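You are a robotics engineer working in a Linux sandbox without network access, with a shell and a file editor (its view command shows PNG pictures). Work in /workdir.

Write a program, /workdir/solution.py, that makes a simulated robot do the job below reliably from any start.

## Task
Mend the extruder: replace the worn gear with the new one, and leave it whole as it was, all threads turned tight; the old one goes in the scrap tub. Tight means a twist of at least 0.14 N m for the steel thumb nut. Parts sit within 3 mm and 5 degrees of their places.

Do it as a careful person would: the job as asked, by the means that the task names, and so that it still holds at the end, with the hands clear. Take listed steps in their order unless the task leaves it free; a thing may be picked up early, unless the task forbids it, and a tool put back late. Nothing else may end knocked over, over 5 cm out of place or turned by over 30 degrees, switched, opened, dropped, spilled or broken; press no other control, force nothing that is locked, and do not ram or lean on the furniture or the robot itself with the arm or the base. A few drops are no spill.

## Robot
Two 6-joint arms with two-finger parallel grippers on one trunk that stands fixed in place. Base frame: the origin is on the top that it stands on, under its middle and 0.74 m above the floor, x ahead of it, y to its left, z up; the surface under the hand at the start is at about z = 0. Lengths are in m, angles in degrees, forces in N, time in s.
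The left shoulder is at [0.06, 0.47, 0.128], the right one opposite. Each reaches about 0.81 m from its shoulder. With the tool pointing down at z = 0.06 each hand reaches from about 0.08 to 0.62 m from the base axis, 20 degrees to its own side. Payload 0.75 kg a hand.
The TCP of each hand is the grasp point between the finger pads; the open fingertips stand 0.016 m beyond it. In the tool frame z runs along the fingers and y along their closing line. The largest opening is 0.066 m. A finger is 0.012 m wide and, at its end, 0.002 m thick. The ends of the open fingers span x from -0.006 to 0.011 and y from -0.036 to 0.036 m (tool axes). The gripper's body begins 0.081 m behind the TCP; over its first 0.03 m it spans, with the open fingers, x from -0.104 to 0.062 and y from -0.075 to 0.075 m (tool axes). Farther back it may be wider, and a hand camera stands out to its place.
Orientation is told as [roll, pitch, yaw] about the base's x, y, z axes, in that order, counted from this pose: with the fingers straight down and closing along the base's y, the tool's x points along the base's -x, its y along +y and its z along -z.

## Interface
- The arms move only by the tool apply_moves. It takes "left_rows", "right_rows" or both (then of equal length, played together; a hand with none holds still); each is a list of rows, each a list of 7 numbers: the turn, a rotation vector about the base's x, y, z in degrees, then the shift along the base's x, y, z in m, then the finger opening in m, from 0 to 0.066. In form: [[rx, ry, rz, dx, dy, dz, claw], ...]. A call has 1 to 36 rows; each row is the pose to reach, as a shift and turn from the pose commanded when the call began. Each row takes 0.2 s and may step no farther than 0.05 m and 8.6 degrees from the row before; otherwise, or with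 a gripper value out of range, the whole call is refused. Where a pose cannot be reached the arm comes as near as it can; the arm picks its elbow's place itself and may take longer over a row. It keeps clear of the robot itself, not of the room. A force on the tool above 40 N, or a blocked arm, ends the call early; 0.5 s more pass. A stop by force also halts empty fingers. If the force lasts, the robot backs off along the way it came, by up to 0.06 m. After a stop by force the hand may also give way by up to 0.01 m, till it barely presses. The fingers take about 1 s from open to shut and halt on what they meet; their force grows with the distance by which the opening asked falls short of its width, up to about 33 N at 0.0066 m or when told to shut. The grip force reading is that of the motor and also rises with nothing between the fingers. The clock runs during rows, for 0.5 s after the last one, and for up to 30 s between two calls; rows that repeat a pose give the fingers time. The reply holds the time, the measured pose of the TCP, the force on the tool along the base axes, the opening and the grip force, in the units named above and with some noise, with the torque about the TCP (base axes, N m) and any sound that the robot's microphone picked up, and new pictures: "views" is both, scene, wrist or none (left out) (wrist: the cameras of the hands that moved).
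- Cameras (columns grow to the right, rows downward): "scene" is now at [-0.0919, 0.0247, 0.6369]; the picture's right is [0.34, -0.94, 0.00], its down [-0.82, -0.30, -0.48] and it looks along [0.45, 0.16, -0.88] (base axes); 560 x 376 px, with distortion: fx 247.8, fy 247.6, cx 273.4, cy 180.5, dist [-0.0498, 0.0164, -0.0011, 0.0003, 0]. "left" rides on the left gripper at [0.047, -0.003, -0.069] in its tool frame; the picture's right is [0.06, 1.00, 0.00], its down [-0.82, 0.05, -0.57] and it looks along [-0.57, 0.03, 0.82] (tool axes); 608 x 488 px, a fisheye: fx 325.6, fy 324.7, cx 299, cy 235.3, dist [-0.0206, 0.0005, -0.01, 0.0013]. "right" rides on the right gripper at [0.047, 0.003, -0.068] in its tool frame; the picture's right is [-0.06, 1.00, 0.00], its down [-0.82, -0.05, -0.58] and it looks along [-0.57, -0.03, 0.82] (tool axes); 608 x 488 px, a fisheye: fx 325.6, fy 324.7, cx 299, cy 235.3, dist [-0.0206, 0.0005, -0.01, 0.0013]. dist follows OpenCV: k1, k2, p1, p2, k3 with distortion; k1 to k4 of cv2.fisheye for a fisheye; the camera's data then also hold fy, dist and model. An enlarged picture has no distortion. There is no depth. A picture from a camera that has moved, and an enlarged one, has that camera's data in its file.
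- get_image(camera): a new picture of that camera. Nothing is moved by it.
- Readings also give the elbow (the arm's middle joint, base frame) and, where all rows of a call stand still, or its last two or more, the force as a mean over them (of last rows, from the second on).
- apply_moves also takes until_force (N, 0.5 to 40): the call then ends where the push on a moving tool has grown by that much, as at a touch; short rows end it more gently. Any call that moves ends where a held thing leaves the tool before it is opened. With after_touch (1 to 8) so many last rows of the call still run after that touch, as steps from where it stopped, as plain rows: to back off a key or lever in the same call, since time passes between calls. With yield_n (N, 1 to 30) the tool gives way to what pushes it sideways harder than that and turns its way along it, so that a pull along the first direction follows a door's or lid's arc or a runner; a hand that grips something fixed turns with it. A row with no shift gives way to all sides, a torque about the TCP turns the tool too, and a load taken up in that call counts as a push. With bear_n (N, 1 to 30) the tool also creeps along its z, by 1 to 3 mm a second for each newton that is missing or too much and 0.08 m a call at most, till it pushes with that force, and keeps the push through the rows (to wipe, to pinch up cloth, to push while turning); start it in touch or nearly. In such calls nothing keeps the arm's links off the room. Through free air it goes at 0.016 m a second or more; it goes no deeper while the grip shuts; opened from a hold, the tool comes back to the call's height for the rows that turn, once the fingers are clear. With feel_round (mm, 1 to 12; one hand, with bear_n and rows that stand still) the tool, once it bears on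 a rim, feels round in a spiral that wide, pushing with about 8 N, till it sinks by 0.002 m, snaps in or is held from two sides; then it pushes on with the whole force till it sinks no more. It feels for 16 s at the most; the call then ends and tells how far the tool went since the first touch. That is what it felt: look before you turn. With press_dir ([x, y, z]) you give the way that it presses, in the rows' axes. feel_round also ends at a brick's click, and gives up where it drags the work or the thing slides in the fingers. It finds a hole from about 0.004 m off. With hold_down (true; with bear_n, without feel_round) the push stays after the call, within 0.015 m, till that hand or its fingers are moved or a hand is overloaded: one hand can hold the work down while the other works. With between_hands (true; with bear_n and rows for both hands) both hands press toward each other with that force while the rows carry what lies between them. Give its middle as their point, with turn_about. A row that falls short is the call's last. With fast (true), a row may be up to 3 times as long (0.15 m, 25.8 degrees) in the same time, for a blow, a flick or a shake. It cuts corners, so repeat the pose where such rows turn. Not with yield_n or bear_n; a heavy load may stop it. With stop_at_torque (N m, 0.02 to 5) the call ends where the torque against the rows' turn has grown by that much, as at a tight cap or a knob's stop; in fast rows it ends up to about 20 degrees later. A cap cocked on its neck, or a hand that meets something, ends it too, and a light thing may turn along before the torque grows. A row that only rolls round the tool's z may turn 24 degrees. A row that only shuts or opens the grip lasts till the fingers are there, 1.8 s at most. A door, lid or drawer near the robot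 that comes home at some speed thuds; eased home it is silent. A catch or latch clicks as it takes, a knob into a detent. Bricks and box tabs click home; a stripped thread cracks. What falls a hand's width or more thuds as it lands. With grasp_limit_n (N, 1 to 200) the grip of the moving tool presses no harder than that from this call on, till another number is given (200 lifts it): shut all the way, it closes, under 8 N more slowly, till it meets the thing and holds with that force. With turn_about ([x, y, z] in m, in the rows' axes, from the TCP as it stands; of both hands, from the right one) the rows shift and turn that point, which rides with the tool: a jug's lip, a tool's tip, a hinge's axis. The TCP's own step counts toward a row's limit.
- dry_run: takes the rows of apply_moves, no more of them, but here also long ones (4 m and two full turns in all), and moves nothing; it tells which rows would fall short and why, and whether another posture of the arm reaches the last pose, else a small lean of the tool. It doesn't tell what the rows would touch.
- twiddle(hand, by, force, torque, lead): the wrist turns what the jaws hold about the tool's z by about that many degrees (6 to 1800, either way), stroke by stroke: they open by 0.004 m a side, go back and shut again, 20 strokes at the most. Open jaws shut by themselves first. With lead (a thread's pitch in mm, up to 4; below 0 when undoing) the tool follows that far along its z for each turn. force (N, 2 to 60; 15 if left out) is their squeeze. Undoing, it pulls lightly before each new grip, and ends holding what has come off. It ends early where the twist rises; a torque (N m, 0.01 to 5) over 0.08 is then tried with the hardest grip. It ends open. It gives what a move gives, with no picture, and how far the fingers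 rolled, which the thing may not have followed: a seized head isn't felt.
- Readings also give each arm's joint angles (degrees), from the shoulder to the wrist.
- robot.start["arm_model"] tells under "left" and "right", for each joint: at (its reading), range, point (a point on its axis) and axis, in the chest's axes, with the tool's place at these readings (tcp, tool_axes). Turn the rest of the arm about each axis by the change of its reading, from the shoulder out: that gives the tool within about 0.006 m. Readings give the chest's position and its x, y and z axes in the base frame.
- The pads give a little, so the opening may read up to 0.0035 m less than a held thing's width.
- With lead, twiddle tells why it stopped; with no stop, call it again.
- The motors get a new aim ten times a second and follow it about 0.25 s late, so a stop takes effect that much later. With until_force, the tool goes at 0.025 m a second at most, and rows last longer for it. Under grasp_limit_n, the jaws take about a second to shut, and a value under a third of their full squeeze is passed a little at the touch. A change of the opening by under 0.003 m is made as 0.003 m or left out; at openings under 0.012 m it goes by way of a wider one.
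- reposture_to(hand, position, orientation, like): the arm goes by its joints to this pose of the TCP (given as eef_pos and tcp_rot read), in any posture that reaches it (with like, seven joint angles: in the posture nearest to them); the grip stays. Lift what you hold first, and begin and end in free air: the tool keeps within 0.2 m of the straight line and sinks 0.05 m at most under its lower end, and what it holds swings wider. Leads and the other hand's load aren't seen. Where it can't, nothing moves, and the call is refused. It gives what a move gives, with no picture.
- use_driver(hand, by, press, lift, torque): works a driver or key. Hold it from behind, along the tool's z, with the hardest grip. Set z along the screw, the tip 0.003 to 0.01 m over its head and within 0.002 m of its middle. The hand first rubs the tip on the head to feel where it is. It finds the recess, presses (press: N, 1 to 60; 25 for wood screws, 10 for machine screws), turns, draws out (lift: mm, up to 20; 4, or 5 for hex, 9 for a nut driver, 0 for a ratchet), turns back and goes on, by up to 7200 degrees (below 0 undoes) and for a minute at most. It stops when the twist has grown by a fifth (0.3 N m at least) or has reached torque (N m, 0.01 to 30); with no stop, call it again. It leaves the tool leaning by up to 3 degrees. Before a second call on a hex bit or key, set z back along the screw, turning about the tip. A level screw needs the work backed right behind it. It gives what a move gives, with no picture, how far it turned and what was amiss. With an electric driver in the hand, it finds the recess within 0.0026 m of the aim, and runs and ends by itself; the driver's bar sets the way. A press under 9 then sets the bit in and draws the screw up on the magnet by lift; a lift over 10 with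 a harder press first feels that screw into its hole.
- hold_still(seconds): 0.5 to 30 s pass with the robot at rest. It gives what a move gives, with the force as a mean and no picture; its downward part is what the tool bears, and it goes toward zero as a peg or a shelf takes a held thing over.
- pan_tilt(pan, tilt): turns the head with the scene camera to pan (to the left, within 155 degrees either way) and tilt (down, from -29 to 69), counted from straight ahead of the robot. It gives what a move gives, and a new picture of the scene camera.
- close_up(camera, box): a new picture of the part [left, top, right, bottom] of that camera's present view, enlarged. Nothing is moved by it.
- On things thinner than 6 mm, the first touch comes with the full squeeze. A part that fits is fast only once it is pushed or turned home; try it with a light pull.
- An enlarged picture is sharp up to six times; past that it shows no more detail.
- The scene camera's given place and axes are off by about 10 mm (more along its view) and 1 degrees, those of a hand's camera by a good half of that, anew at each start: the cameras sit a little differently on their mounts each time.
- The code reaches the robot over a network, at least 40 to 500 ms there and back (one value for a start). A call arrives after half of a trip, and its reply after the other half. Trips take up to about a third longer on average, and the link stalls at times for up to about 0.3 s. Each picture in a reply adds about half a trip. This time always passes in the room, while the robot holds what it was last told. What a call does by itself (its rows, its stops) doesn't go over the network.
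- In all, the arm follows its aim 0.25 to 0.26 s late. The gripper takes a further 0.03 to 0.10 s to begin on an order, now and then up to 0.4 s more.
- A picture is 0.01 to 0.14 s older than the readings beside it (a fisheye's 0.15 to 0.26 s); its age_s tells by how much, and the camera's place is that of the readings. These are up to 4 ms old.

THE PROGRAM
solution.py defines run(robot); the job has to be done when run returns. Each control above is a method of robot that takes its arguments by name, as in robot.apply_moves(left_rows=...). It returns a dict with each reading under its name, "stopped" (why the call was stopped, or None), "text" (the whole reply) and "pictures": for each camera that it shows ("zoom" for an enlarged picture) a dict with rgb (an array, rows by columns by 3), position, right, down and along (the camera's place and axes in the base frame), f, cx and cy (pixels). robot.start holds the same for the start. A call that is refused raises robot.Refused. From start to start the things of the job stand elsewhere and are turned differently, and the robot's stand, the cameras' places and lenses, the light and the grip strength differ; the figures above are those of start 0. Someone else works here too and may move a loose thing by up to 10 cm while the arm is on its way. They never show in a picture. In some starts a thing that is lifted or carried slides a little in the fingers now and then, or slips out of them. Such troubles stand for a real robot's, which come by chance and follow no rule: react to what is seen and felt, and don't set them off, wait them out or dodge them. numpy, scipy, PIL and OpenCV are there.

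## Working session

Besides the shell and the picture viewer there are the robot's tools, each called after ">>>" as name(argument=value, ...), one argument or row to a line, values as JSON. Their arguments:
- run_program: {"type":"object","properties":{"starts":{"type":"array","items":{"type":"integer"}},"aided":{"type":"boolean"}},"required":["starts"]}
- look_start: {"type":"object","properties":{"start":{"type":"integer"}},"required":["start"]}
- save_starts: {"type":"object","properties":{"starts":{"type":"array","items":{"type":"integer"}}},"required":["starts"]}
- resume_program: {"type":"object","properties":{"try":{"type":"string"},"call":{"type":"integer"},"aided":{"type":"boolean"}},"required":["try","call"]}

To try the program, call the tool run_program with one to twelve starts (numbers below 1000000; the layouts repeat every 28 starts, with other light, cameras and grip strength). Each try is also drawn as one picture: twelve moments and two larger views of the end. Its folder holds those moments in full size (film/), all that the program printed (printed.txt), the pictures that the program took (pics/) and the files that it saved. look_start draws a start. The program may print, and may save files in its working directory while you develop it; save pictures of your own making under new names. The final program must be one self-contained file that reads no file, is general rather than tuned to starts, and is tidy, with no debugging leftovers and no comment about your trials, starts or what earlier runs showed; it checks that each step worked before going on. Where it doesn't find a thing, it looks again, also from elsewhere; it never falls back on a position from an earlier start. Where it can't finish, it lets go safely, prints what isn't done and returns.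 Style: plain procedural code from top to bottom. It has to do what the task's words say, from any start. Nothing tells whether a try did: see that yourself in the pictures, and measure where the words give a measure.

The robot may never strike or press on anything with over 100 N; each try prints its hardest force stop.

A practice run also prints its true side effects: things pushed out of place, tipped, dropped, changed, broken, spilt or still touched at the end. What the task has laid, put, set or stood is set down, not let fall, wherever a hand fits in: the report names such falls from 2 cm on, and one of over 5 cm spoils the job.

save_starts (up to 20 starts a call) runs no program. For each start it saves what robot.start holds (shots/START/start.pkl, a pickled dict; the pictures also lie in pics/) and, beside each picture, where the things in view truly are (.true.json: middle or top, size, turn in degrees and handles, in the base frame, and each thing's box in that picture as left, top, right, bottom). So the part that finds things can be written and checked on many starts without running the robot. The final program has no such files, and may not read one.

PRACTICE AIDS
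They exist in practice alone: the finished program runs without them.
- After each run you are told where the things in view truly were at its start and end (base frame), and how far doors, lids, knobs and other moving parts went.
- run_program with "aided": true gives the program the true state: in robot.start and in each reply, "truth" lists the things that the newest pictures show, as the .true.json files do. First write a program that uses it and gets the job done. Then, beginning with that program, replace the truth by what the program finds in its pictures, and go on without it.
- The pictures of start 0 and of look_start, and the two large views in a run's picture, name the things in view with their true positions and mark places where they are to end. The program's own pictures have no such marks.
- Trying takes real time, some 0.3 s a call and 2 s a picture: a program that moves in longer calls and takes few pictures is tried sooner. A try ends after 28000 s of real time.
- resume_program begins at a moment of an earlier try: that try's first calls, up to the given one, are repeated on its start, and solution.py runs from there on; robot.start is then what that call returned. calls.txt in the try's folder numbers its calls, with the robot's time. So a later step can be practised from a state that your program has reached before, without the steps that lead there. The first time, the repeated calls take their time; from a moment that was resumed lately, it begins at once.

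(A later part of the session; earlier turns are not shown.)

```bash
cd /workdir && sed -n 920,1344p sol.py
```

```text
def plan_grip(robot, part, goal=None):
    """The hand and tool pose to pick the part up with, such that the hand can take it on to the goal."""
    T, options = PLACE[part], []
    for hand in ARM:
        if part == 'bridge':
            yaws = [yaw_of(T) + facing(hand)]
        else:
            yaws = [facing(hand)] if part in MOUNTED else range(0, 360, 10)
        options += [(.3 * abs(lean) + 2 * (hand == 'left'), hand, stance(grip_point(part, T, lean), yaw, lean))
                    for lean in (LEANS if goal is None else leans_for(hand, grip_point(part, goal)))
                    for yaw in yaws]
    return choose(robot, options, part)


def footprint(part, T, margin=0.):
    """The cells of the bench's map that the part covers."""
    return (abs(carry(inv(T), ROOM['bench'][0])[..., :2]) - margin < SHAPE[part]['half'][:2]).all(2)


def pick_up(robot, hand, part, grip):
    arm, planned, shape = ARM[hand], PLACE[part], SHAPE[part]
    get_acquainted(robot, hand)
    travel(robot, hand, raised(grip, 45))
    fingers(robot, hand, shape['width'] + 12)
    offset = inv(at(*planned[:3, 3], yaw_of(planned) * (part == 'bridge'))) @ grip
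    for tries in (1, 4):
        T = look_at(robot, hand, part)
        turn = wrap(yaw_of(T) - yaw_of(planned)) if part == 'bridge' else 0
        if apart(T, planned) > 20 or abs(turn) > 10:
            raise RuntimeError('the %s has been moved' % part)
        grip = at(*T[:3, 3], yaw_of(T) * (part == 'bridge')) @ offset
        approach(robot, hand, raised(grip, 12), 1.2, tries=tries)
    if lower(robot, hand, grip[2, 3] + .5, stride=5) and tool(hand)[2, 3] > grip[2, 3] + 3:
        raise RuntimeError('the fingers met something on the way to the %s' % part)
    fingers(robot, hand, 0)
    log('gripped', part, opening(hand), gap(grip, tool(hand)).round(1), NOW[hand + '_gripper_force'])  #D
    if not -3.5 < opening(hand) - shape['width'] < 1.5:
        raise RuntimeError('the fingers missed the %s' % part)
    arm['holds'], arm['grip'] = part, inv(tool(hand)) @ PLACE.pop(part)
    if part in MOUNTED:
        MOUNTED.remove(part)
        rise(robot, hand, tool(hand)[2, 3] + SEAT[part][2] - T[2, 3] + 5, 5)
    else:
        if 'bench' in ROOM:
            ROOM['bench'][1][footprint(part, T, 10)] = True
        rise(robot, hand, tool(hand)[2, 3] + 20, 8)


def upright(hand, target, yaw):
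    """The tool pose, at about this yaw, at which the held part stands upright at the target."""
    grip = ARM[hand]['grip']
    if ARM[hand]['holds'] == 'bridge':
        return target @ inv(grip)
    start = stance((0, 0, 0), yaw)
    axis = (start @ grip)[:3, 2]
    across = np.cross(axis, (0, 0, 1))
    T = pose(across / (norm(across) + 1e-9) * np.degrees(np.arccos(min(axis[2], 1.)))) @ start
    return at(*(target[:3, 3] - (T @ grip)[:3, 3])) @ T


def height_over(robot, hand, z):
    """How far the held part is above this height. Where it seems high, it may only have slid."""
    if (tool(hand) @ ARM[hand]['grip'])[2, 3] > z + 2.5:
        look_in_hand(robot, hand)
    return (tool(hand) @ ARM[hand]['grip'])[2, 3] - z


def let_go(robot, hand):
    """Open the fingers and draw them up off the part."""
    arm = ARM[hand]
    part = arm['holds']
    send(robot, hand, [raised(arm['aim'], 4)])
    PLACE[part], arm['holds'] = tool(hand) @ arm['grip'], None
    fingers(robot, hand, SHAPE[part]['width'] + 12)
    rise(robot, hand, tool(hand)[2, 3] + 25, 8)


def free_spots(part, near, reserved=()):
    """Poses on the bench with room for the part and the fingers, with their drawbacks, best first."""
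    points, wood = ROOM['bench']
    free = wood.copy()
    for other, T in [item for item in PLACE.items() if item[0] not in MOUNTED] + list(reserved):
        free &= ~footprint(other, T)
    free &= (points[..., 0] > -70) & (points[..., 0] < 200)
    room = 2 * cv2.distanceTransform(free.astype('u1'), cv2.DIST_L2, 5)
    if part == 'bridge':
        room = cv2.erode(room, np.ones((1, 51)))
    else:
        room = room - SHAPE[part]['half'][0] + 9
    drawback = .1 * norm(points[..., :2] - near, axis=2) - np.minimum(room, 29)
    for post in ((0, 0), (0, -470)):
        drawback += .25 * np.maximum(195 - norm(points[..., :2] - post, axis=2), 0)
    cells = np.argwhere((room > 22)[::5, ::5]) * 5
    return sorted(((drawback[i, j], at(*points[i, j])) for i, j in cells), key=lambda spot: spot[0])


def put_down(robot, hand, targets, ignored=None):
    """Set the held part down at the best of the targets (drawback, pose)."""
    arm = ARM[hand]
    part = arm['holds']
    holds = [upright(hand, np.eye(4), yaw) for yaw in ((0,) if part == 'bridge' else range(0, 360, 30))]
    options = [(drawback, hand, target @ T) for drawback, target in targets for T in holds]
    _, T = choose(robot, [option for option in options if within_reach(hand, option[2], 10)][:400], ignored)
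    target = T @ arm['grip']
    travel(robot, hand, raised(T, 60))
    look_in_hand(robot, hand)
    follow(robot, hand, [command_for(hand, upright(hand, raised(target, 35), yaw_of(T)))])
    lower(robot, hand, target[2, 3] + 1, arm['grip'], 6, 12)
    height = height_over(robot, hand, target[2, 3])
    log('put', part, round(height, 1), truth(part))  #D
    if height > (15 if ignored else 9):
        ROOM.pop('bench')
        raise RuntimeError('something is in the way of the %s' % part)
    let_go(robot, hand)
    look_at(robot, hand, part)


def lay_aside(robot, hand):
    """Set what the hand holds on the bench, where it is easy to take on from."""
    part = ARM[hand]['holds']
    if 'bench' not in ROOM:
        survey(robot)
    reserved = []
    for other in sorted(MOUNTED & {'bridge', 'bearing'}, reverse=True):
        reserved += [(other, T) for _, T in free_spots(other, HANDY, reserved)[:1]]
    near = (ROOM['extruder'] + ROOM['tub'])[:2, 3] / 2 if part == 'worn gear' and 'tub' in ROOM else HANDY
    put_down(robot, hand, free_spots(part, near, reserved))


def move_aside(robot, part):
    hand, grip = plan_grip(robot, part)
    pick_up(robot, hand, part, grip)
    lay_aside(robot, hand)


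def plan_transfer(robot, part, goal):
    """A grip that takes the part to the goal. Where there is none, the part is first moved to a better place."""
    try:
        return plan_grip(robot, part, goal)
    except RuntimeError:
        move_aside(robot, part)
        return plan_grip(robot, part, goal)


def in_tub(part):
    return (abs(carry(inv(ROOM['tub']), PLACE[part][:3, 3])[:2]) < (22, 37)).all()


def scrap(robot, part):
    survey(robot)
    if 'tub' not in ROOM:
        raise RuntimeError('the scrap tub was not found')
    if not in_tub(part):
        floor = raised(ROOM['tub'], -26)
        hand, grip = plan_transfer(robot, part, floor)
        pick_up(robot, hand, part, grip)
        put_down(robot, hand, [(abs(y) / 3, floor @ at(0, y, 0)) for y in (0, -15, 15)], 'tub')
        survey(robot)
    if not in_tub(part):
        raise RuntimeError('the %s is not in the tub' % part)


def sight_pin(robot, hand, part, lean):
    """A held part hides its pin. So the empty hand first takes its bearings from where it will be."""
    get_acquainted(robot, hand)
    T = stance(grip_point(part, seat_of(part, SEAT[part][2] + 12)), facing(hand), lean)
    travel(robot, hand, raised(T, 20))
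    fingers(robot, hand, 40)
    approach(robot, hand, T, 1, tries=1)
    take_bearings(hand_picture(robot, hand), hand)


def mount(robot, part):
    """Thread the part onto its pin and let it down to its seat."""
    _, rest, tip = SEAT[part]
    hand, grip = plan_transfer(robot, part, seat_of(part))
    sight_pin(robot, hand, part, np.copysign(tilt_of(grip), -grip[2, 0]))
    pick_up(robot, hand, part, grip)
    arm, yaw = ARM[hand], facing(hand)
    travel(robot, hand, upright(hand, seat_of(part, tip + 30), yaw))
    for attempt in range(8):
        approach(robot, hand, upright(hand, seat_of(part, tip + 15), yaw), 1, tries=1)
        if not look_in_hand(robot, hand):
            raise RuntimeError('the %s does not lie well in the fingers' % part)
        aside = carry(at(0, 0, 0, 137.5 * attempt), (.7 * (attempt > 1), 0, 0))
        target = upright(hand, at(*aside) @ seat_of(part, tip + 3), yaw)
        approach(robot, hand, target, .5, arm['grip'], 8)
        threaded = not lower(robot, hand, tip - 4, arm['grip'], 1.5, push=14)
        log('thread', part, attempt, threaded, truth(part))  #D
        if threaded:
            break
    else:
        raise RuntimeError('the %s does not go onto its pin' % part)
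    for turn in (4, -8, 6, 0):
        lower(robot, hand, rest + 1, arm['grip'], 4, 2, 10)
        height = height_over(robot, hand, rest)
        log('seat', part, round(height, 1), truth(part))  #D
        if height < 2.5 or not turn:
            break
        follow(robot, hand, [nudge(arm['aim'], np.array([0, 0, turn * (part != 'bridge'), 0, 0, 5]))])
    if height > 2.5:
        raise RuntimeError('the %s does not go down' % part)
    let_go(robot, hand)
    MOUNTED.add(part)
    miss = gap(seat_of(part), look_at(robot, hand, part))
    if norm(miss[3:5]) > 2.5 or abs(miss[5]) > 2:
        raise RuntimeError('the %s does not sit right' % part)


# ---------------------------------------------------------------------------- turning the nuts

def nut_height(robot, nut):
    """Look at the nut on its stud. Gives the height of its underside."""
    view_pin(robot, nut)
    return look_at(robot, 'right', nut)[2, 3]


def straddle(robot, nut, offset):
    """Put the open fingers round the nut, its axis so far from the tool's."""
    T = stance(grip_point(nut, seat_of(nut, PLACE[nut][2, 3])), 90) @ at(PAD[0] - offset, 0, 0)
    approach(robot, 'right', raised(T, 12), 1., tries=4)
    if lower(robot, 'right', T[2, 3] + 1, stride=5):
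        raise RuntimeError('the fingers met something on the way to the %s' % nut)


def twist(robot, nut, degrees):
    """One slow stroke with the nut in the middle of the pads. Gives the twist that is left at its end."""
    straddle(robot, nut, PAD[0])
    fingers(robot, 'right', 0)
    axis = ARM['right']['aim'] @ at(PAD[0], 0, 0)
    send(robot, 'right', [axis @ at(0, 0, -2 * s, -degrees * s) @ at(-PAD[0], 0, 0)
                          for s in np.linspace(0, 1, 15)])
    torque = abs(NOW['right_moment'][2])
    log('twist', nut, degrees, torque, gap(measured('right'), ARM['right']['aim'])[2].round(1), opening('right'), truth(nut))  #D
    leave_nut(robot)
    return torque


def leave_nut(robot):
    fingers(robot, 'right', 28)
    rise(robot, 'right', tool('right')[2, 3] + 15)
    reset_aim(robot, 'right')


def stroke_range(robot, nut):
    """The widest range of the wrist's roll over the nut, either side of 0, that is clear of the
    leaflet and of the robot itself."""
    centre = stance(grip_point(nut, seat_of(nut, NUT_DOWN)), 90) @ at(PAD[0], 0, 0)
    boxes = [ROOM['leaflet']] if 'leaflet' in ROOM else []
    ends = []
    for way in (-1, 1):
        angle = 30
        for wider in range(45, 151, 15):
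            T = centre @ at(0, 0, 0, -way * wider)
            if clearance(T, boxes) < 10 or not passable(robot, 'right', tour('right', T, 8)):
                break
            angle = wider
        ends.append(way * angle)
    log('range', ends)  #D
    return ends


def rolled(hub, start, end):
    return [hub @ at(0, 0, 0, -angle) for angle in np.linspace(start, end, int(abs(end - start) / 22) + 2)]


def spin(robot, nut, turns, torque):
    """Turn the nut stroke by stroke, counterclockwise for turns above 0, or until the torque is met."""
    arm = ARM['right']
    way = int(np.sign(turns))
    start, end = stroke_range(robot, nut)[::way]
    height, left = PLACE[nut][2, 3], 360 * abs(turns)
    straddle(robot, nut, 0)
    hub = at(-.4, 1.5, 4) @ arm['aim']
    while left > 20:
        send(robot, 'right', [arm['aim']] + rolled(hub, wrap(yaw_of(arm['aim']) - yaw_of(hub)), start), 28)
        miss = carry(seat_of(nut, height), (0, 0, NUT['grip'] + PAD[2])) - tool('right')[:3, 3]
        if norm(miss[:2]) > 5 or tool('right')[2, 3] < NUT_DOWN + 16.5:
            raise RuntimeError('the fingers have drifted off the %s' % nut)
        hub = at(*np.clip(.5 * miss, -2, 2)) @ hub
        stroke = min(abs(end - start), left)
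        ended = send(robot, 'right', rolled(hub, start, start + way * stroke), 0, torque)
        log('  stroke', -miss.round(1), (tool('right')[:3, 3] - seat_of(nut)[:3, 3])[:2].round(1), opening('right'), ended, truth(nut))  #D
        height = np.clip(height + PITCH * way * stroke / 360, NUT_DOWN, NUT_LOOSE)
        left = 0 if ended or opening('right') < 13 else left - stroke
    PLACE[nut] = seat_of(nut, height)
    leave_nut(robot)


def unscrew(robot, nut):
    """Turn the nut until it has left the thread and only rests on the stud."""
    height = nut_height(robot, nut)
    for _ in range(4):
        if height < NUT_DOWN + 2:
            twist(robot, nut, 70)
            height = NUT_DOWN
        spin(robot, nut, max((NUT_LOOSE - height) / PITCH, .4) + .4, .3)
        height = nut_height(robot, nut)
        if height > NUT_LOOSE - 1:
            return
    raise RuntimeError('the %s does not come loose' % nut)


def screw_on(robot, nut):
    """Put the nut on its stud and run it down to the bridge."""
    if nut not in MOUNTED:
        mount(robot, nut)
    for _ in range(4):
        height = nut_height(robot, nut)
        if height < NUT_DOWN + 1.7:
            return
        spin(robot, nut, -(height - NUT_DOWN) / PITCH - 1.5, .12)
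    raise RuntimeError('the %s does not run down' % nut)


def tighten(robot, nut):
    """Twist the nut until the fingers slip on it, again and again. The reading is rough, so the
    nut counts as tight only when several strokes have ended at the full twist."""
    twists = TWISTS.setdefault(nut, [])
    nut_height(robot, nut)
    while len(twists) < 30:
        twists.append(twist(robot, nut, -60 - 10 * (len(twists) % 4)))
        firm = np.flatnonzero(np.array(twists) >= TIGHT)
        if len(firm) >= 5 and len(twists) - firm[0] >= 6:
            return
    raise RuntimeError('the %s does not get tight' % nut)


# ---------------------------------------------------------------------------- the job

def look_over(robot, _):
    """Find the extruder, with its parts in their places, and the new gear."""
    for hand in ARM:
        park(robot, hand)
    MOUNTED.update(set(SHAPE) - {'new gear'})
    find_extruder(robot)
    for part in MOUNTED:
        PLACE[part] = seat_of(part, NUT_DOWN if SHAPE[part] is NUT else None)
    search(robot, 'new gear')


def take_off(robot, part):
    if part in MOUNTED:
        if SHAPE[part] is NUT:
            unscrew(robot, part)
        move_aside(robot, part)


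def recover(robot):
    """After a mishap: note what has left the fingers, lift the hands, and set down what they still hold."""
    for hand, arm in ARM.items():
        if arm['parked']:
            continue
        fingers(robot, hand, arm['width'])
        part = arm['holds']
        if part and opening(hand) < SHAPE[part]['width'] - 4:
            arm['holds'] = None
            if apart(tool(hand), seat_of(part)) < 20:
                MOUNTED.add(part)
        if not arm['holds']:
            fingers(robot, hand, max(opening(hand), 30))
        height = max(TRAVEL - arm['aim'][2, 3], 20)
        for x, y, _ in [(0, 0, 0)] + list(ring(30, 0)[::6]):
            way = [at(x, y, z) @ arm['aim'] for z in (min(height, 40), height)]
            if passable(robot, hand, way):
                follow(robot, hand, way, 8)
                break
        reset_aim(robot, hand)
    for hand, arm in ARM.items():
        if arm['holds']:
            lay_aside(robot, hand)


def withdraw(robot, _):
    recover(robot)
    for hand in ARM:
        park(robot, hand)


def persist(robot, action, thing):
    """Do one step of the job, and begin it anew after a mishap. Tells whether it was done."""
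    stage(robot, action, thing)  #D
    for attempt in range(8):
        try:
            if attempt:
                recover(robot)
            if thing in SHAPE and thing not in PLACE:
                search(robot, thing)
            action(robot, thing)
            return True
        except (RuntimeError, robot.Refused) as trouble:
            log('TROUBLE', action.__name__, thing, trouble, truth(thing))  #D
            reason = str(trouble)
            if 'choice' in ROOM:
                ROOM['mishaps'].append(ROOM.pop('choice'))
    print('Gave up: %s.' % reason)
    return False


STEPS = [(look_over, 'bench'),
         (take_off, 'right nut'), (take_off, 'left nut'), (take_off, 'bridge'), (take_off, 'bearing'),
         (scrap, 'worn gear'), (mount, 'new gear'), (mount, 'bearing'), (mount, 'bridge'),
         (screw_on, 'right nut'), (screw_on, 'left nut'), (tighten, 'right nut'), (tighten, 'left nut')]


def run(robot):
    for store in (NOW, ARM, ROOM, PLACE, MOUNTED, TWISTS):
        store.clear()
    NOW.update(robot.start)
    ROOM['mishaps'] = []
    for hand in SHOULDER:
        ARM[hand] = {'aim': measured(hand), 'width': min(opening(hand), 66.), 'error': np.zeros(6),
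                     'mount': inv(measured(hand)) @ camera_pose(robot.start['pictures'][hand]),
                     'mount known': False, 'sighted': False, 'parked': False, 'holds': None}
    undone = []
    for action, thing in STEPS:
        blocked = any(failed is not tighten for failed, _ in undone)
        if blocked or not persist(robot, action, thing):
            undone.append((action, thing))
    persist(robot, withdraw, 'hands')
    for action, thing in undone:
        print('Not done: %s the %s.' % (action.__name__.replace('_', ' '), thing))
    if not undone:
        print('The gear is replaced and both nuts are tight.')
```

```bash
cd /workdir && cat dev.py mk.py stress.py sm.py; grep -v "^ *fit\|  fit " runs/040_start159/log.txt | cut -c1-200 | awk 'NR>0' | wc -l
```

```text
# ============================ dev hooks
import pickle, time, traceback, builtins, copy
np.set_printoptions(suppress=True, linewidth=200)
DEV = {'calls': 0, 'truth': {}, 'n': 0, 't0': time.time(), 'stage': 0, 'save': True}
def log(*a):
    if DEV.get('stdout'): return builtins.print(*a)
    with open('log.txt', 'a') as f: builtins.print('%d %.0f' % (DEV['calls'], NOW.get('clock', 0)), *a, file=f)
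def brief(T):
    return None if T is None else '(%.1f %.1f %.1f y%.1f t%.1f)' % (*T[:3, 3], yaw_of(T), tilt_of(T))
def truth(part):
    key = 'nut' if 'nut' in part else part
    ts = [t for n, l in DEV['truth'].items() if key in n for t in l]
    return 'T' + ' '.join('(%d %d %d y%s t%s)' % (*[round(1000 * v) for v in t.get('centre', t.get('top'))], t.get('yaw'), t.get('tilt')) for t in ts) if ts else ''
def drawn(pic, model, T, scale=1):
    im = cv2.resize(pic['rgb'].astype('u1'), None, fx=scale, fy=scale, interpolation=cv2.INTER_CUBIC)
    for kind, points, normals, where in outlines(pic, model, T, 4):
        e, tr = find_edges(pic, kind, where, normals, 3)
        for a, b, t in zip(where, e, tr):
            u = ((a + .5) * scale - .5).round().astype(int)
            cv2.circle(im, tuple(map(int, u)), scale // 2, (0, 255, 0) if t > .3 and norm(a - b) < 1.3 else (255, 0, 255) if t > .3 else (255, 0, 0), -1)
    return im
def keep(name, pic, model=None, T=None):
    if not DEV['save']: return
    base = 'k%04d_%s' % (DEV['calls'], name)
    if model is None:
        pickle.dump(({**pic, 'rgb': cv2.imencode('.png', pic['rgb'].astype('u1'))[1], 'hidden': cv2.imencode('.png', pic['hidden'])[1]}, state()), open(base + '.pkl', 'wb'))
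    else:
        cv2.imwrite(base + '.jpg', drawn(pic, model, T)[..., ::-1], [cv2.IMWRITE_JPEG_QUALITY, 92])
def load(f):
    pic, st = pickle.load(open(f, 'rb'))
    pic['rgb'] = cv2.imdecode(pic['rgb'], -1).astype('f4'); pic['hidden'] = cv2.imdecode(pic['hidden'], -1)
    restore(st)
    return pic
def keep_map(image, wood):
    if DEV['save']: cv2.imwrite('k%04d_map.jpg' % DEV['calls'], np.vstack([image, image * np.where(wood, .3, 1)[..., None]])[::-1, ::-1, ::-1].astype('u1'))
def state(full=False):
    return {'NOW': {k: v for k, v in NOW.items() if k not in ('pictures', 'arm_model')}, 'ARM': ARM, 'PLACE': PLACE, 'MOUNTED': MOUNTED,
            'ROOM': {k: v for k, v in ROOM.items() if full or k != 'bench'}, 'calls': DEV['calls']}
def restore(st):
    for n in ('NOW', 'ARM', 'PLACE', 'MOUNTED', 'ROOM'):
        globals()[n].clear(); globals()[n].update(st[n])
    DEV['calls'] = st['calls']
def stage(robot, action, part):
    log('==== STAGE', action.__name__, part, 'real %.0f' % (time.time() - DEV['t0']))
    pickle.dump({**state(True), 'step': STEPS.index((action, part)) if (action, part) in STEPS else None}, open('s%04d.pkl' % DEV['calls'], 'wb'))
class Counted:
    def __init__(self, robot): self.r = robot; self.start = robot.start; self.Refused = robot.Refused; self.note(robot.start)
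    def note(self, r):
        new = {}
        for t in r.get('truth', []): new.setdefault(t['name'], []).append(t)
        if new: DEV['truth'] = new
    def __getattr__(self, n):
        def call(**k):
            DEV['calls'] += 1
            r = getattr(self.r, n)(**k); self.note(r)
            extra = [l for l in r['text'].split('\n') if any(w in l for w in ('sound', 'thud', 'click', 'crack', 'heard', 'reach,', 'stopped'))]
            if extra and n != 'dry_run': log('  TEXT', extra)
            return r
        return call
real_run = run
def run(robot):
    robot = Counted(robot)
    try: main(robot)
    except Exception: log('CRASH', traceback.format_exc()); raise
    log('END real %.0f' % (time.time() - DEV['t0']))
def main(robot): real_run(robot)
def resume(robot, f, last=None):
    st = pickle.load(open('/workdir/runs/' + f, 'rb')); restore(st); NOW.update(robot.start)
    for action, part in STEPS[st['step']:last]: persist(robot, action, part)
import sys,py_compile
s=open('sol.py').read()
if sys.argv[1:]==['final']: s=''.join(l for l in s.splitlines(True) if not l.rstrip().endswith('#D'))
else: s+=open('dev.py').read()+(''.join(a+'\n' for a in sys.argv[1:]))
open('solution.py','w').write(s);py_compile.compile('solution.py',doraise=True)
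def main(robot):
    global send, STEPS
    STEPS = STEPS[:-2]
    rng = np.random.default_rng(int(abs(sum(robot.start['left_joint angles']) * 1000 + 77777 * robot.start['right_eef_pos'][0])) + SEED)
    plain = send
    left = [3]
    def send(robot, hand, commands, width=None, torque=None):
        arm = ARM[hand]
        part = arm['holds']
        if part and left[0] and width is None and len(commands) > 2 and rng.random() < .07:
            left[0] -= 1
            commands = commands[:rng.integers(2, len(commands) + 1)]
            plain(robot, hand, commands)
            log('DROP', part, brief(tool(hand) @ arm['grip']))
            plain(robot, hand, [arm['aim']], SHAPE[part]['width'] + 12)
            plain(robot, hand, [arm['aim']], 0)
            raise RuntimeError('the held thing left the tool')
        return plain(robot, hand, commands, width, torque)
    real_run(robot)
"""summary of runs: python3 sm.py 028"""
import sys,glob,re
def nuts(l): return [tuple(map(float,m)) for m in re.findall(r'\((-?\d+) (-?\d+) (-?\d+) y(-?[\d.]+) t\d+\)',l)]
for d in sorted(glob.glob('runs/%s_*'%sys.argv[1])):
    L=open(d+'/log.txt').read().split('\n')
    g=[l.split()[-1] for l in L if ' gripped ' in l]
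    past=[]
    for n,pick in (('right',min),('left',max)):
        try:
            k=[i for i,l in enumerate(L) if 'STAGE screw_on '+n in l][0]
            e=[l for l in L[k:] if 'look %s nut'%n in l and any(t[2]==106 for t in nuts(l))][0]
            t0=[t for t in nuts(e) if t[2]==106][0]
            tw=[l for l in L[k:] if ' twist %s nut'%n in l]
            y=[[t for t in nuts(l) if abs(t[1]-t0[1])<3][0][3] for l in (tw[0],tw[-1])]
            past.append('%d>%d n%d'%((t0[3]-y[0]+180)%360-180,(t0[3]-y[1]+180)%360-180,len(tw)))
        except IndexError: pass
    print('==',d[5:], L[-2][:30],'grip',g[:1],'past',past)
    print('  thread',*[l.split(' T(')[0].split()[-2] for l in L if ' thread ' in l and 'True' in l],'seat',*[l.split(' T(')[0].split()[-1] for l in L if ' seat ' in l],'put',*[l.split(' T(')[0].split()[-1] for l in L if ' put ' in l],'maxF',max([float(l.split(',')[-1][:-1]) for l in L if '  lower' in l]+[0]))
    n=0
    for l in L:
        if 'TROUBLE' in l or 'CRASH' in l or ('TEXT' in l and 'torque grew' not in l):
            n+=1
            if n<=int((sys.argv+[6])[2]): print('  ',l.replace('; the commanded pose is now the measured one','')[:170])
    if n>int((sys.argv+[6])[2]): print('  ',n,'notes')
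5148
```

```bash
cd /workdir && grep -v "  fit \|  lower\|  approach\|  dry\|  stroke" runs/040_start159/log.txt | cut -c1-220 | awk '$1>=900' | head -90; echo; grep "  dry" runs/040_start159/log.txt | awk '$1>1400' | cut -c1-260 | sed -n '1,8p;600,606p'
```

```text
1377 1403 TROUBLE screw_on left nut no hand gets there T(153 -434 89 y-136.0 t49) (95 -74 101 y-167.0 t0)
1955 1403 TROUBLE screw_on left nut no hand gets there T(153 -434 89 y-136.0 t49) (95 -74 101 y-167.0 t0)
2533 1403 TROUBLE screw_on left nut no hand gets there T(153 -434 89 y-136.0 t49) (95 -74 101 y-167.0 t0)
3111 1403 TROUBLE screw_on left nut no hand gets there T(153 -434 89 y-136.0 t49) (95 -74 101 y-167.0 t0)
3689 1403 TROUBLE screw_on left nut no hand gets there T(153 -434 89 y-136.0 t49) (95 -74 101 y-167.0 t0)
4267 1403 TROUBLE screw_on left nut no hand gets there T(153 -434 89 y-136.0 t49) (95 -74 101 y-167.0 t0)
4845 1403 TROUBLE screw_on left nut no hand gets there T(153 -434 89 y-136.0 t49) (95 -74 101 y-167.0 t0)
5423 1403 TROUBLE screw_on left nut no hand gets there T(153 -434 89 y-136.0 t49) (95 -74 101 y-167.0 t0)
5423 1403 ==== STAGE withdraw hands real 3208
5423 1403 END real 3208

1401 1403   dry left hand would fall short: row 11, 12, 13, 14, 15 (row 11: the arm would meet the robot's body; short by 0.011 m and 0.0 degrees; no clear posture reaches the last pose from here)
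1402 1403   dry left hand would fall short: row 8, 9, 10, 11, 12, 13, 14, 15 (row 8: the arm would meet the robot's body; short by 0.004 m and 0.0 degrees; no clear posture reaches the last pose from here)
1403 1403   dry left hand would fall short: row 11, 12, 13, 14, 15 (row 11: the arm would meet the robot's body; short by 0.015 m and 0.0 degrees; no clear posture reaches the last pose from here)
1404 1403   dry right hand would fall short: row 11, 12, 13, 14, 15 (row 11: the arm would meet the robot's body; short by 0.046 m and 0.0 degrees; no clear posture reaches the last pose from here)
1405 1403   dry left hand would fall short: row 11, 12, 13, 14, 15, 16 (row 11: the arm would meet the robot's body; short by 0.035 m and 0.0 degrees; no clear posture reaches the last pose from here)
1406 1403   dry left hand would fall short: row 11, 12, 13, 14, 15 (row 11: the arm would meet the robot's body; short by 0.004 m and 0.0 degrees; no clear posture reaches the last pose from here; it does with the to
1407 1403   dry right hand would fall short: row 11, 12, 13, 14, 15, 16 (row 11: the arm would meet the robot's body; short by 0.014 m and 0.0 degrees; no clear posture reaches the last pose from here)
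1408 1403   dry left hand would fall short: row 10, 11, 12, 13, 14, 15 (row 10: the arm would meet the robot's body; short by 0.026 m and 0.0 degrees; no clear posture reaches the last pose from here)
2000 1403   dry left hand would fall short: row 8, 9, 10, 11, 12, 13, 14 (row 8: the arm would meet the robot's body; short by 0.105 m and 0.0 degrees; no clear posture reaches the last pose from here)
2001 1403   dry right hand would fall short: row 11, 12, 13, 14, 15 (row 11: the arm would meet the robot's body; short by 0.098 m and 0.0 degrees; no clear posture reaches the last pose from here)
2002 1403   dry left hand would fall short: row 10, 11, 12, 13, 14, 15 (row 10: the arm would meet the robot's body; short by 0.008 m and 0.0 degrees; no clear posture reaches the last pose from here)
2003 1403   dry right hand would fall short: row 11, 12, 13, 14, 15 (row 11: the arm would meet the robot's body; short by 0.019 m and 0.0 degrees; no clear posture reaches the last pose from here)
2004 1403   dry left hand would fall short: row 10, 11, 12, 13, 14, 15 (row 10: the arm would meet the robot's body; short by 0.024 m and 0.0 degrees; no clear posture reaches the last pose from here; it does with th
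2005 1403   dry left hand would fall short: row 11, 12, 13, 14, 15, 16, 17 (row 11: the arm would meet the robot's body; short by 0.004 m and 0.0 degrees; no clear posture reaches the last pose from here)
2006 1403   dry left hand would fall short: row 11, 12, 13, 14, 15 (row 11: the arm would meet the robot's body; short by 0.072 m and 0.0 degrees; no clear posture reaches the last pose from here)
```

```bash
cd /workdir && grep -v "  fit \|  lower\|  approach\|  dry\|  stroke" runs/040_start156/log.txt | cut -c1-220 | tail -40; echo; grep "  dry" runs/040_start156/log.txt | cut -c1-260 | head -20
```

```text
400 635 look new gear (81.9 -35.5 47.9 y11.0 t0.5) T(95 -28 62 y-168.0 t0)
400 635 ==== STAGE mount bearing real 479
401 635 choose right (9.9 -219.4 20.2 y100.0 t0.0) roll -1 cost -15.0 8
405 642 bearings right 289 0.75 change [ 0.05 -0.1  -0.02 -0.01 -0.21 -0.05]
409 650 look bearing (10.1 -221.7 1.8 y-0.0 t0.1) T(23 -214 4 y-91.0 t0)
411 652 look bearing (10.0 -222.0 1.7 y-0.0 t0.2) T(23 -214 4 y-91.0 t0)
417 663 gripped bearing 14.6 [-0.4 -0.1  0.2  0.5  0.8 -0.2] 32.9
419 667 DROP bearing (10.8 -225.2 102.2 y-0.1 t1.0)
420 667   TEXT ['heard: thud']
421 669 TROUBLE mount bearing the held thing left the tool T(27 -223 4 y-91.0 t0)
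430 679 tub (79.1 239.6 30.0 y0.6 t0.0) T(95 250 4 y-90.0 tNone) (95 250 15 y-90.0 t0)
430 679 leaflet (249.9 23.8 0.0 y2.9 t0.0) 213 T(260 30 142 y-87.0 t0)
432 679 search bearing (13.4 -231.2 0.3 y0.0 t0.1) (13.5 -231.3 0.0 y0.0 t0.1) T(27 -223 4 y-91.0 t0)
433 679 choose right (12.2 -229.1 18.5 y120.0 t0.0) roll 19 cost -14.6 8
437 691 bearings right 290 0.75 change [-0.01  0.01  0.05  0.22 -0.01  0.33]
441 699 look bearing (13.9 -230.1 2.2 y0.0 t0.1) T(27 -223 4 y-91.0 t0)
443 702 look bearing (13.9 -230.4 2.4 y-0.0 t0.1) T(27 -223 4 y-91.0 t0)
449 713 gripped bearing 14.8 [-0.4 -0.   0.   0.4 -0.4  0.2] 32.9
454 725 in hand bearing [ 0.42  0.   -0.14  0.1  -0.07 -0.2 ] (83.2 -36.8 107.6 y-29.9 t0.1) T(96 -29 111 y-120.0 t0)
467 755 thread bearing 0 True T(95 -28 92 y-121.0 t1)
473 761 seat bearing 1.0 T(95 -27 80 y-121.0 t0)
477 765 bearings right 249 0.72 change [-0.04  0.11 -0.01  0.16 -0.13 -0.35]
477 765 look bearing (81.6 -35.5 76.6 y-30.4 t0.5) T(95 -27 80 y-121.0 t0)
477 765 ==== STAGE mount bridge real 580
478 765 choose right (-39.6 -278.9 20.8 y89.9 t0.0) roll -28 cost -14.4 8
482 772 bearings right 245 0.76 change [ 0.02 -0.1   0.09 -0.23 -0.07  0.34]
486 780 look bridge None T(7 -364 5 y-90.0 t0)
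486 780 TROUBLE mount bridge the bridge is not where it was T(7 -364 5 y-90.0 t0)
495 791 tub (79.0 239.5 30.0 y-0.0 t0.0) T(95 250 4 y-90.0 tNone) (95 250 15 y-90.0 t0)
495 791 leaflet (249.9 23.8 0.0 y2.9 t0.0) 213 T(260 30 142 y-87.0 t0)
498 791 search bridge (-5.4 -372.5 -0.6 y-0.4 t0.2) (-5.5 -372.2 0.0 y-0.4 t0.2) T(7 -364 5 y-90.0 t0)
522 791 TROUBLE mount bridge no hand gets there T(7 -364 5 y-90.0 t0)
546 791 TROUBLE mount bridge no hand gets there T(7 -364 5 y-90.0 t0)
570 791 TROUBLE mount bridge no hand gets there T(7 -364 5 y-90.0 t0)
594 791 TROUBLE mount bridge no hand gets there T(7 -364 5 y-90.0 t0)
618 791 TROUBLE mount bridge no hand gets there T(7 -364 5 y-90.0 t0)
642 791 TROUBLE mount bridge no hand gets there T(7 -364 5 y-90.0 t0)
666 791 TROUBLE mount bridge no hand gets there T(7 -364 5 y-90.0 t0)
666 791 ==== STAGE withdraw hands real 647
666 791 END real 647

334 555   dry right hand would fall short: row 10 (row 10: the arm would meet the robot's body; short by 0.005 m and 0.0 degrees; no clear posture reaches the last pose from here; it does with the tool turned by [-
335 555   dry right hand would fall short: row 7, 9, 10 (row 7: the arm would meet the robot's body; short by 0.016 m and 0.0 degrees; no clear posture reaches the last pose from here; it does with the tool turned 
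336 555   dry right hand would fall short: row 10 (row 10: the arm would meet the robot's body; short by 0.011 m and 0.0 degrees; no clear posture reaches the last pose from here; it does with the tool turned by [-
337 555   dry right hand would fall short: row 7, 8, 9, 10 (row 7: the arm would meet the robot's body; short by 0.022 m and 0.0 degrees; no clear posture reaches the last pose from here; it does with the tool turn
338 555   dry right hand would fall short: row 9, 11, 12 (row 9: the arm would meet the robot's body; short by 0.007 m and 0.0 degrees; no clear posture reaches the last pose from here; it does with the tool turned
339 555   dry right hand would fall short: row 7, 8, 9, 10 (row 7: the arm would meet the robot's body; short by 0.03 m and 0.0 degrees; no clear posture reaches the last pose from here; it does with the tool turne
340 555   dry right hand would fall short: row 10, 11, 12, 13 (row 10: the arm would meet the robot's body; short by 0.014 m and 0.0 degrees; no clear posture reaches the last pose from here; it does with the tool 
341 555   dry right hand would fall short: row 9, 10, 11, 12 (row 9: the arm would meet the robot's body; short by 0.029 m and 0.0 degrees; no clear posture reaches the last pose from here; it does with the tool tu
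342 555   dry right hand would fall short: row 10, 11, 12, 13 (row 10: the arm would meet the robot's body; short by 0.019 m and 0.0 degrees; no clear posture reaches the last pose from here; it does with the tool 
343 555   dry right hand would fall short: row 10, 11, 12, 13 (row 10: the arm would meet the robot's body; short by 0.031 m and 0.0 degrees; no clear posture reaches the last pose from here; it does with the tool 
344 555   dry right hand would fall short: row 10, 11, 12, 13 (row 10: the arm would meet the robot's body; short by 0.03 m and 0.0 degrees; no clear posture reaches the last pose from here; it does with the tool t
345 555   dry right hand would fall short: row 10, 11, 12, 13 (row 10: the arm would meet the robot's body; short by 0.029 m and 0.0 degrees; no clear posture reaches the last pose from here; it does with the tool 
346 555   dry right hand would fall short: row 10, 11, 12, 13 (row 10: the arm would meet the robot's body; short by 0.029 m and 0.0 degrees; no clear posture reaches the last pose from here; it does with the tool 
347 555   dry right hand would fall short: row 10, 11, 12, 13 (row 10: the arm would meet the robot's body; short by 0.03 m and 0.0 degrees; no clear posture reaches the last pose from here; it does with the tool t
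348 555   dry right hand would fall short: row 11, 12, 13, 14 (row 11: the arm would meet the robot's body; short by 0.029 m and 0.0 degrees; no clear posture reaches the last pose from here; it does with the tool 
349 555   dry right hand would fall short: row 10, 11, 12, 13 (row 10: the arm would meet the robot's body; short by 0.03 m and 0.0 degrees; no clear posture reaches the last pose from here; it does with the tool t
350 555   dry right hand would fall short: row 11, 12, 13, 14 (row 11: the arm would meet the robot's body; short by 0.033 m and 0.0 degrees; no clear posture reaches the last pose from here; it does with the tool 
351 555   dry right hand would fall short: row 11, 12, 13, 14 (row 11: the arm would meet the robot's body; short by 0.035 m and 0.0 degrees; no clear posture reaches the last pose from here; it does with the tool 
352 555   dry right hand would fall short: row 11, 12, 13, 14 (row 11: the arm would meet the robot's body; short by 0.034 m and 0.0 degrees; no clear posture reaches the last pose from here; it does with the tool 
499 791   dry right hand would fall short: row 6, 7, 8, 9, 10 (row 6: the arm would meet the robot's body; short by 0.053 m and 0.0 degrees; no clear posture reaches the last pose from here)
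```

```bash
cd /workdir && grep -v "  fit \|  lower\|  approach\|  dry\|  stroke" runs/040_start159/log.txt | cut -c1-200 | awk '$1>=690 && $1<1400' | tail -32; grep "  dry" runs/040_start156/log.txt | awk '$1>=499 && $1<=522' | cut -c1-330 | head -24; head -c 1500 runs/040_start156/log.txt | head -12
```

```text
695 1208 thread bridge 0 True T(96 -20 108 y-90.0 t1)
704 1219 seat bridge -0.2 T(95 -20 90 y-90.0 t0)
708 1224 bearings right 456 0.85 change [-0.06  0.01  0.19 -0.49 -0.01  0.28]
708 1224 look bridge (85.3 -4.1 85.0 y1.0 t0.2) T(95 -20 90 y-90.0 t0)
708 1224 ==== STAGE screw_on right nut real 991
709 1224 choose right (80.2 -260.3 18.3 y80.0 t0.0) roll -5 cost -14.9 8
714 1234 bearings right 444 0.85 change [ 0.09 -0.29 -0.09  1.05 -0.32 -0.22]
718 1242 look right nut (79.3 -263.0 -1.0 y1.0 t0.2) T(153 -434 89 y-136.0 t49) (88 -279 6 y-152.0 t0)
720 1246 look right nut (79.1 -262.7 -1.0 y0.9 t0.1) T(153 -434 89 y-136.0 t49) (88 -279 6 y-152.0 t0)
726 1258 gripped right nut 16.400000000000002 [-0.3 -0.1 -0.4  0.3  1.   0. ] 31.1
731 1269 in hand right nut [-0.72 -0.61  0.18  0.25 -0.21  0.21] (87.2 -59.3 122.8 y11.8 t1.2) T(153 -434 89 y-136.0 t49) (96 -74 128 y-141.0 t0)
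739 1287 thread right nut 0 True T(153 -434 89 y-136.0 t49) (96 -74 109 y-142.0 t1)
745 1295 seat right nut -0.2 T(153 -434 89 y-136.0 t49) (95 -74 106 y-142.0 t0)
749 1299 bearings right 414 0.92 change [ 0.07  0.15  0.12 -0.33  0.28 -0.03]
749 1299 look right nut (85.9 -58.8 99.8 y11.3 t0.2) T(153 -434 89 y-136.0 t49) (95 -74 106 y-142.0 t0)
752 1303 bearings right 369 0.91 change [-0.07  0.02 -0.06  0.35 -0.14  0.33]
752 1303 look right nut (86.0 -58.8 99.8 y11.3 t0.2) T(153 -434 89 y-136.0 t49) (95 -74 106 y-142.0 t0)
768 1303 range [-150, 150]
789 1380   TEXT ['stopped in row 7 (right hand): the torque grew by the amount asked; the commanded pose is now the measured one']
796 1394 bearings right 389 0.89 change [-0.04 -0.12 -0.02  0.08 -0.18 -0.25]
796 1394 look right nut (86.0 -58.7 94.9 y1.0 t0.1) T(153 -434 89 y-136.0 t49) (95 -74 101 y-167.0 t0)
796 1394 ==== STAGE screw_on left nut real 1143
1377 1403 TROUBLE screw_on left nut no hand gets there T(153 -434 89 y-136.0 t49) (95 -74 101 y-167.0 t0)
499 791   dry right hand would fall short: row 6, 7, 8, 9, 10 (row 6: the arm would meet the robot's body; short by 0.053 m and 0.0 degrees; no clear posture reaches the last pose from here)
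500 791   dry right hand would fall short: row 6, 7, 8, 9, 10 (row 6: the arm would meet the robot's body; short by 0.051 m and 0.0 degrees; no clear posture reaches the last pose from here)
501 791   dry right hand would fall short: row 6, 7, 8, 9, 10 (row 6: the arm would meet the robot's body; short by 0.051 m and 0.0 degrees; no clear posture reaches the last pose from here)
502 791   dry right hand would fall short: row 6, 7, 8, 9, 10 (row 6: the arm would meet the robot's body; short by 0.051 m and 0.0 degrees; no clear posture reaches the last pose from here)
503 791   dry right hand would fall short: row 6, 7, 8, 9, 10 (row 6: the arm would meet the robot's body; short by 0.05 m and 0.0 degrees; no clear posture reaches the last pose from here)
504 791   dry right hand would fall short: row 6, 7, 8, 9, 10 (row 6: the arm would meet the robot's body; short by 0.053 m and 0.0 degrees; no clear posture reaches the last pose from here)
505 791   dry right hand would fall short: row 6, 7, 8, 9, 10 (row 6: the arm would meet the robot's body; short by 0.051 m and 0.0 degrees; no clear posture reaches the last pose from here)
506 791   dry right hand would fall short: row 6, 7, 8, 9, 10 (row 6: the arm would meet the robot's body; short by 0.051 m and 0.0 degrees; no clear posture reaches the last pose from here)
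507 791   dry right hand would fall short: row 6, 7, 8, 9, 10 (row 6: the arm would meet the robot's body; short by 0.051 m and 0.0 degrees; no clear posture reaches the last pose from here; it does with the tool t
508 791   dry right hand would fall short: row 6, 7, 8, 9, 10 (row 6: the arm would meet the robot's body; short by 0.05 m and 0.0 degrees; no clear posture reaches the last pose from here; it does with the tool tu
509 791   dry right hand would fall short: row 6, 7, 8, 9, 10 (row 6: the arm would meet the robot's body; short by 0.053 m and 0.0 degrees; no clear posture reaches the last pose from here)
510 791   dry right hand would fall short: row 6, 7, 8, 9, 10 (row 6: the arm would meet the robot's body; short by 0.051 m and 0.0 degrees; no clear posture reaches the last pose from here)
511 791   dry right hand would fall short: row 6, 7, 8, 9, 10 (row 6: the arm would meet the robot's body; short by 0.051 m and 0.0 degrees; no clear posture reaches the last pose from here)
512 791   dry right hand would fall short: row 6, 7, 8, 9, 10 (row 6: the arm would meet the robot's body; short by 0.051 m and 0.0 degrees; no clear posture reaches the last pose from here)
513 791   dry right hand would fall short: row 6, 7, 8, 9, 10 (row 6: the arm would meet the robot's body; short by 0.05 m and 0.0 degrees; no clear posture reaches the last pose from here)
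514 791   dry right hand would fall short: row 8, 9, 10, 11, 12 (row 8: the arm would meet the robot's body; short by 0.047 m and 0.0 degrees; no clear posture reaches the last pose from here; it does with the tool
515 791   dry right hand would fall short: row 9, 10, 11, 12, 13 (row 9: the arm would meet the robot's body; short by 0.046 m and 0.0 degrees; no clear posture reaches the last pose from here; it does with the too
516 791   dry right hand would fall short: row 6, 7, 8, 9, 10 (row 6: the arm would meet the robot's body; short by 0.053 m and 0.0 degrees; no clear posture reaches the last pose from here)
517 791   dry right hand would fall short: row 6, 7, 8, 9, 10 (row 6: the arm would meet the robot's body; short by 0.051 m and 0.0 degrees; no clear posture reaches the last pose from here)
518 791   dry right hand would fall short: row 6, 7, 8, 9, 10 (row 6: the arm would meet the robot's body; short by 0.051 m and 0.0 degrees; no clear posture reaches the last pose from here)
519 791   dry right hand would fall short: row 6, 7, 8, 9, 10 (row 6: the arm would meet the robot's body; short by 0.051 m and 0.0 degrees; no clear posture reaches the last pose from here; it does with the tool t
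520 791   dry right hand would fall short: row 6, 7, 8, 9, 10 (row 6: the arm would meet the robot's body; short by 0.05 m and 0.0 degrees; no clear posture reaches the last pose from here; it does with the tool tu
521 791   dry right hand would fall short: row 8, 9, 10, 11, 12 (row 8: the arm would meet the robot's body; short by 0.047 m and 0.0 degrees; no clear posture reaches the last pose from here; it does with the tool
522 791   dry right hand would fall short: row 9, 10, 11, 12, 13 (row 9: the arm would meet the robot's body; short by 0.046 m and 0.0 degrees; another posture of the arm reaches the last pose)
0 0 ==== STAGE look_over bench real 0
7 16 extruder (81.5 -27.9 -9.8 y0.1 t1.0) 247 0.74
9 16 tub (79.1 239.5 30.0 y0.6 t0.0) T(95 250 4 y-90.0 tNone) (95 250 15 y-90.0 t0)
9 16 leaflet (249.9 23.8 0.0 y2.9 t0.0) 213 T(260 30 142 y-87.0 t0)
10 16   fit new gear (80.0 -348.1 -2.1 y0.2 t0.2) 242 0.91 True
10 16 search new gear (80.0 -348.1 -2.1 y0.2 t0.2) (79.4 -347.0 0.0 y0.2 t0.2) T(92 -339 14 y-177.0 t0)
10 16 ==== STAGE take_off right nut real 18
13 26 mount right 93 0.4 [ 0.12  0.5  -0.07  3.37  2.23  6.13]
13 26 bearings right 335 0.84 change [  0.93   1.73   0.13 -10.1   -6.89   9.34]
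16 29 mount right 98 0.42 [ 0.08  0.54 -0.07  3.38  2.23  6.11]
16 29 bearings right 304 0.86 change [ 0.11 -0.03  0.04 -0.01  0.03  0.  ]
20 34 mount right 133 0.57 [ 0.11  0.56 -0.06  3.39  2.24  6.04]
```

```bash
cd /workdir && grep -n "left nut\|DROP" runs/040_start159/log.txt | grep -v "  fit \|  lower\|  approach\|  dry\|  stroke" | cut -c1-220 | head -50; ls runs/040_start159 | head -100 | tr '\n' ' '
```

```text
89:100 189 ==== STAGE take_off left nut real 151
98:104 199 look left nut (84.4 49.2 95.5 y1.1 t0.5) T(95 34 101 y-90.0 t0) (88 -279 6 y-152.0 t0)
104:111 212 twist left nut 70 0.03 0.6 16.400000000000002 T(95 34 101 y-21.0 t0) (88 -279 6 y-152.0 t0)
133:164 325 look left nut (84.4 49.3 99.9 y1.0 t0.2) T(95 34 106 y-153.0 t0) (88 -279 6 y-152.0 t0)
143:168 329 look left nut (84.4 49.2 99.9 y1.0 t0.3) T(95 34 106 y-153.0 t0) (88 -279 6 y-152.0 t0)
153:170 332 look left nut (84.4 49.3 99.7 y1.0 t0.1) T(95 34 106 y-153.0 t0) (88 -279 6 y-152.0 t0)
160:177 346 gripped left nut 16.8 [-0.6  0.3 -0.1  0.1 -0.9 -3.1] 31.6
162:180 351 DROP left nut (84.7 47.7 135.8 y0.9 t0.9)
163:182 354 TROUBLE take_off left nut the held thing left the tool T(96 32 108 y-144.0 t32) (88 -279 6 y-152.0 t0)
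244:251 446 TROUBLE take_off left nut the left nut was not found T(96 32 108 y-144.0 t32) (88 -279 6 y-152.0 t0)
439:450 768 DROP bearing (79.8 -202.9 148.9 y-29.1 t0.9)
505:521 882 DROP bridge (149.4 -315.9 10.2 y0.0 t1.2)
789:796 1394 ==== STAGE screw_on left nut real 1143
1368:1377 1403 TROUBLE screw_on left nut no hand gets there T(153 -434 89 y-136.0 t49) (95 -74 101 y-167.0 t0)
1947:1955 1403 TROUBLE screw_on left nut no hand gets there T(153 -434 89 y-136.0 t49) (95 -74 101 y-167.0 t0)
2526:2533 1403 TROUBLE screw_on left nut no hand gets there T(153 -434 89 y-136.0 t49) (95 -74 101 y-167.0 t0)
3105:3111 1403 TROUBLE screw_on left nut no hand gets there T(153 -434 89 y-136.0 t49) (95 -74 101 y-167.0 t0)
3684:3689 1403 TROUBLE screw_on left nut no hand gets there T(153 -434 89 y-136.0 t49) (95 -74 101 y-167.0 t0)
4263:4267 1403 TROUBLE screw_on left nut no hand gets there T(153 -434 89 y-136.0 t49) (95 -74 101 y-167.0 t0)
4842:4845 1403 TROUBLE screw_on left nut no hand gets there T(153 -434 89 y-136.0 t49) (95 -74 101 y-167.0 t0)
5421:5423 1403 TROUBLE screw_on left nut no hand gets there T(153 -434 89 y-136.0 t49) (95 -74 101 y-167.0 t0)
calls.txt film film.png k0006_scene.pkl k0007_extruder.jpg k0007_scene.pkl k0008_scene.pkl k0009_map.jpg k0009_scene.pkl k0010_scene.pkl k0013_bearings.jpg k0013_right.pkl k0016_bearings.jpg k0016_part.jpg k0016_right.pkl k0070_bearings.jpg k0070_part.jpg k0070_right.pkl k0074_bearings.jpg k0074_part.jpg k0074_right.pkl k0076_bearings.jpg k0076_part.jpg k0076_right.pkl k0087_held.jpg k0087_right.pkl k0100_part.jpg k0100_right.pkl k0104_bearings.jpg k0104_part.jpg k0104_right.pkl k0164_bearings.jpg k0164_part.jpg k0164_right.pkl k0168_bearings.jpg k0168_part.jpg k0168_right.pkl k0170_bearings.jpg k0170_part.jpg k0170_right.pkl k0190_right.pkl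 k0194_scene.pkl k0195_map.jpg k0195_scene.pkl k0196_scene.pkl k0197_scene.pkl k0198_scene.pkl k0199_scene.pkl k0200_scene.pkl k0203_right.pkl k0206_right.pkl k0209_right.pkl k0212_right.pkl k0215_right.pkl k0218_right.pkl k0221_right.pkl k0224_right.pkl k0229_bearings.jpg k0229_left.pkl k0232_left.pkl k0236_left.pkl k0239_left.pkl k0242_left.pkl k0245_left.pkl k0248_left.pkl k0251_left.pkl k0259_scene.pkl k0260_map.jpg k0260_scene.pkl k0261_scene.pkl k0262_scene.pkl k0263_scene.pkl k0264_scene.pkl k0265_scene.pkl k0268_right.pkl k0271_right.pkl k0274_right.pkl k0277_right.pkl k0281_bearings.jpg k0281_part.jpg k0281_right.pkl k0283_bearings.jpg k0283_part.jpg k0283_right.pkl k0295_held.jpg k0295_right.pkl k0309_part.jpg k0309_right.pkl k0314_bearings.jpg k0314_part.jpg k0314_right.pkl k0316_bearings.jpg k0316_part.jpg k0316_right.pkl k0328_held.jpg k0328_right.pkl k0341_part.jpg k0341_right.pkl k0345_scene.pkl k0346_map.jpg 
```

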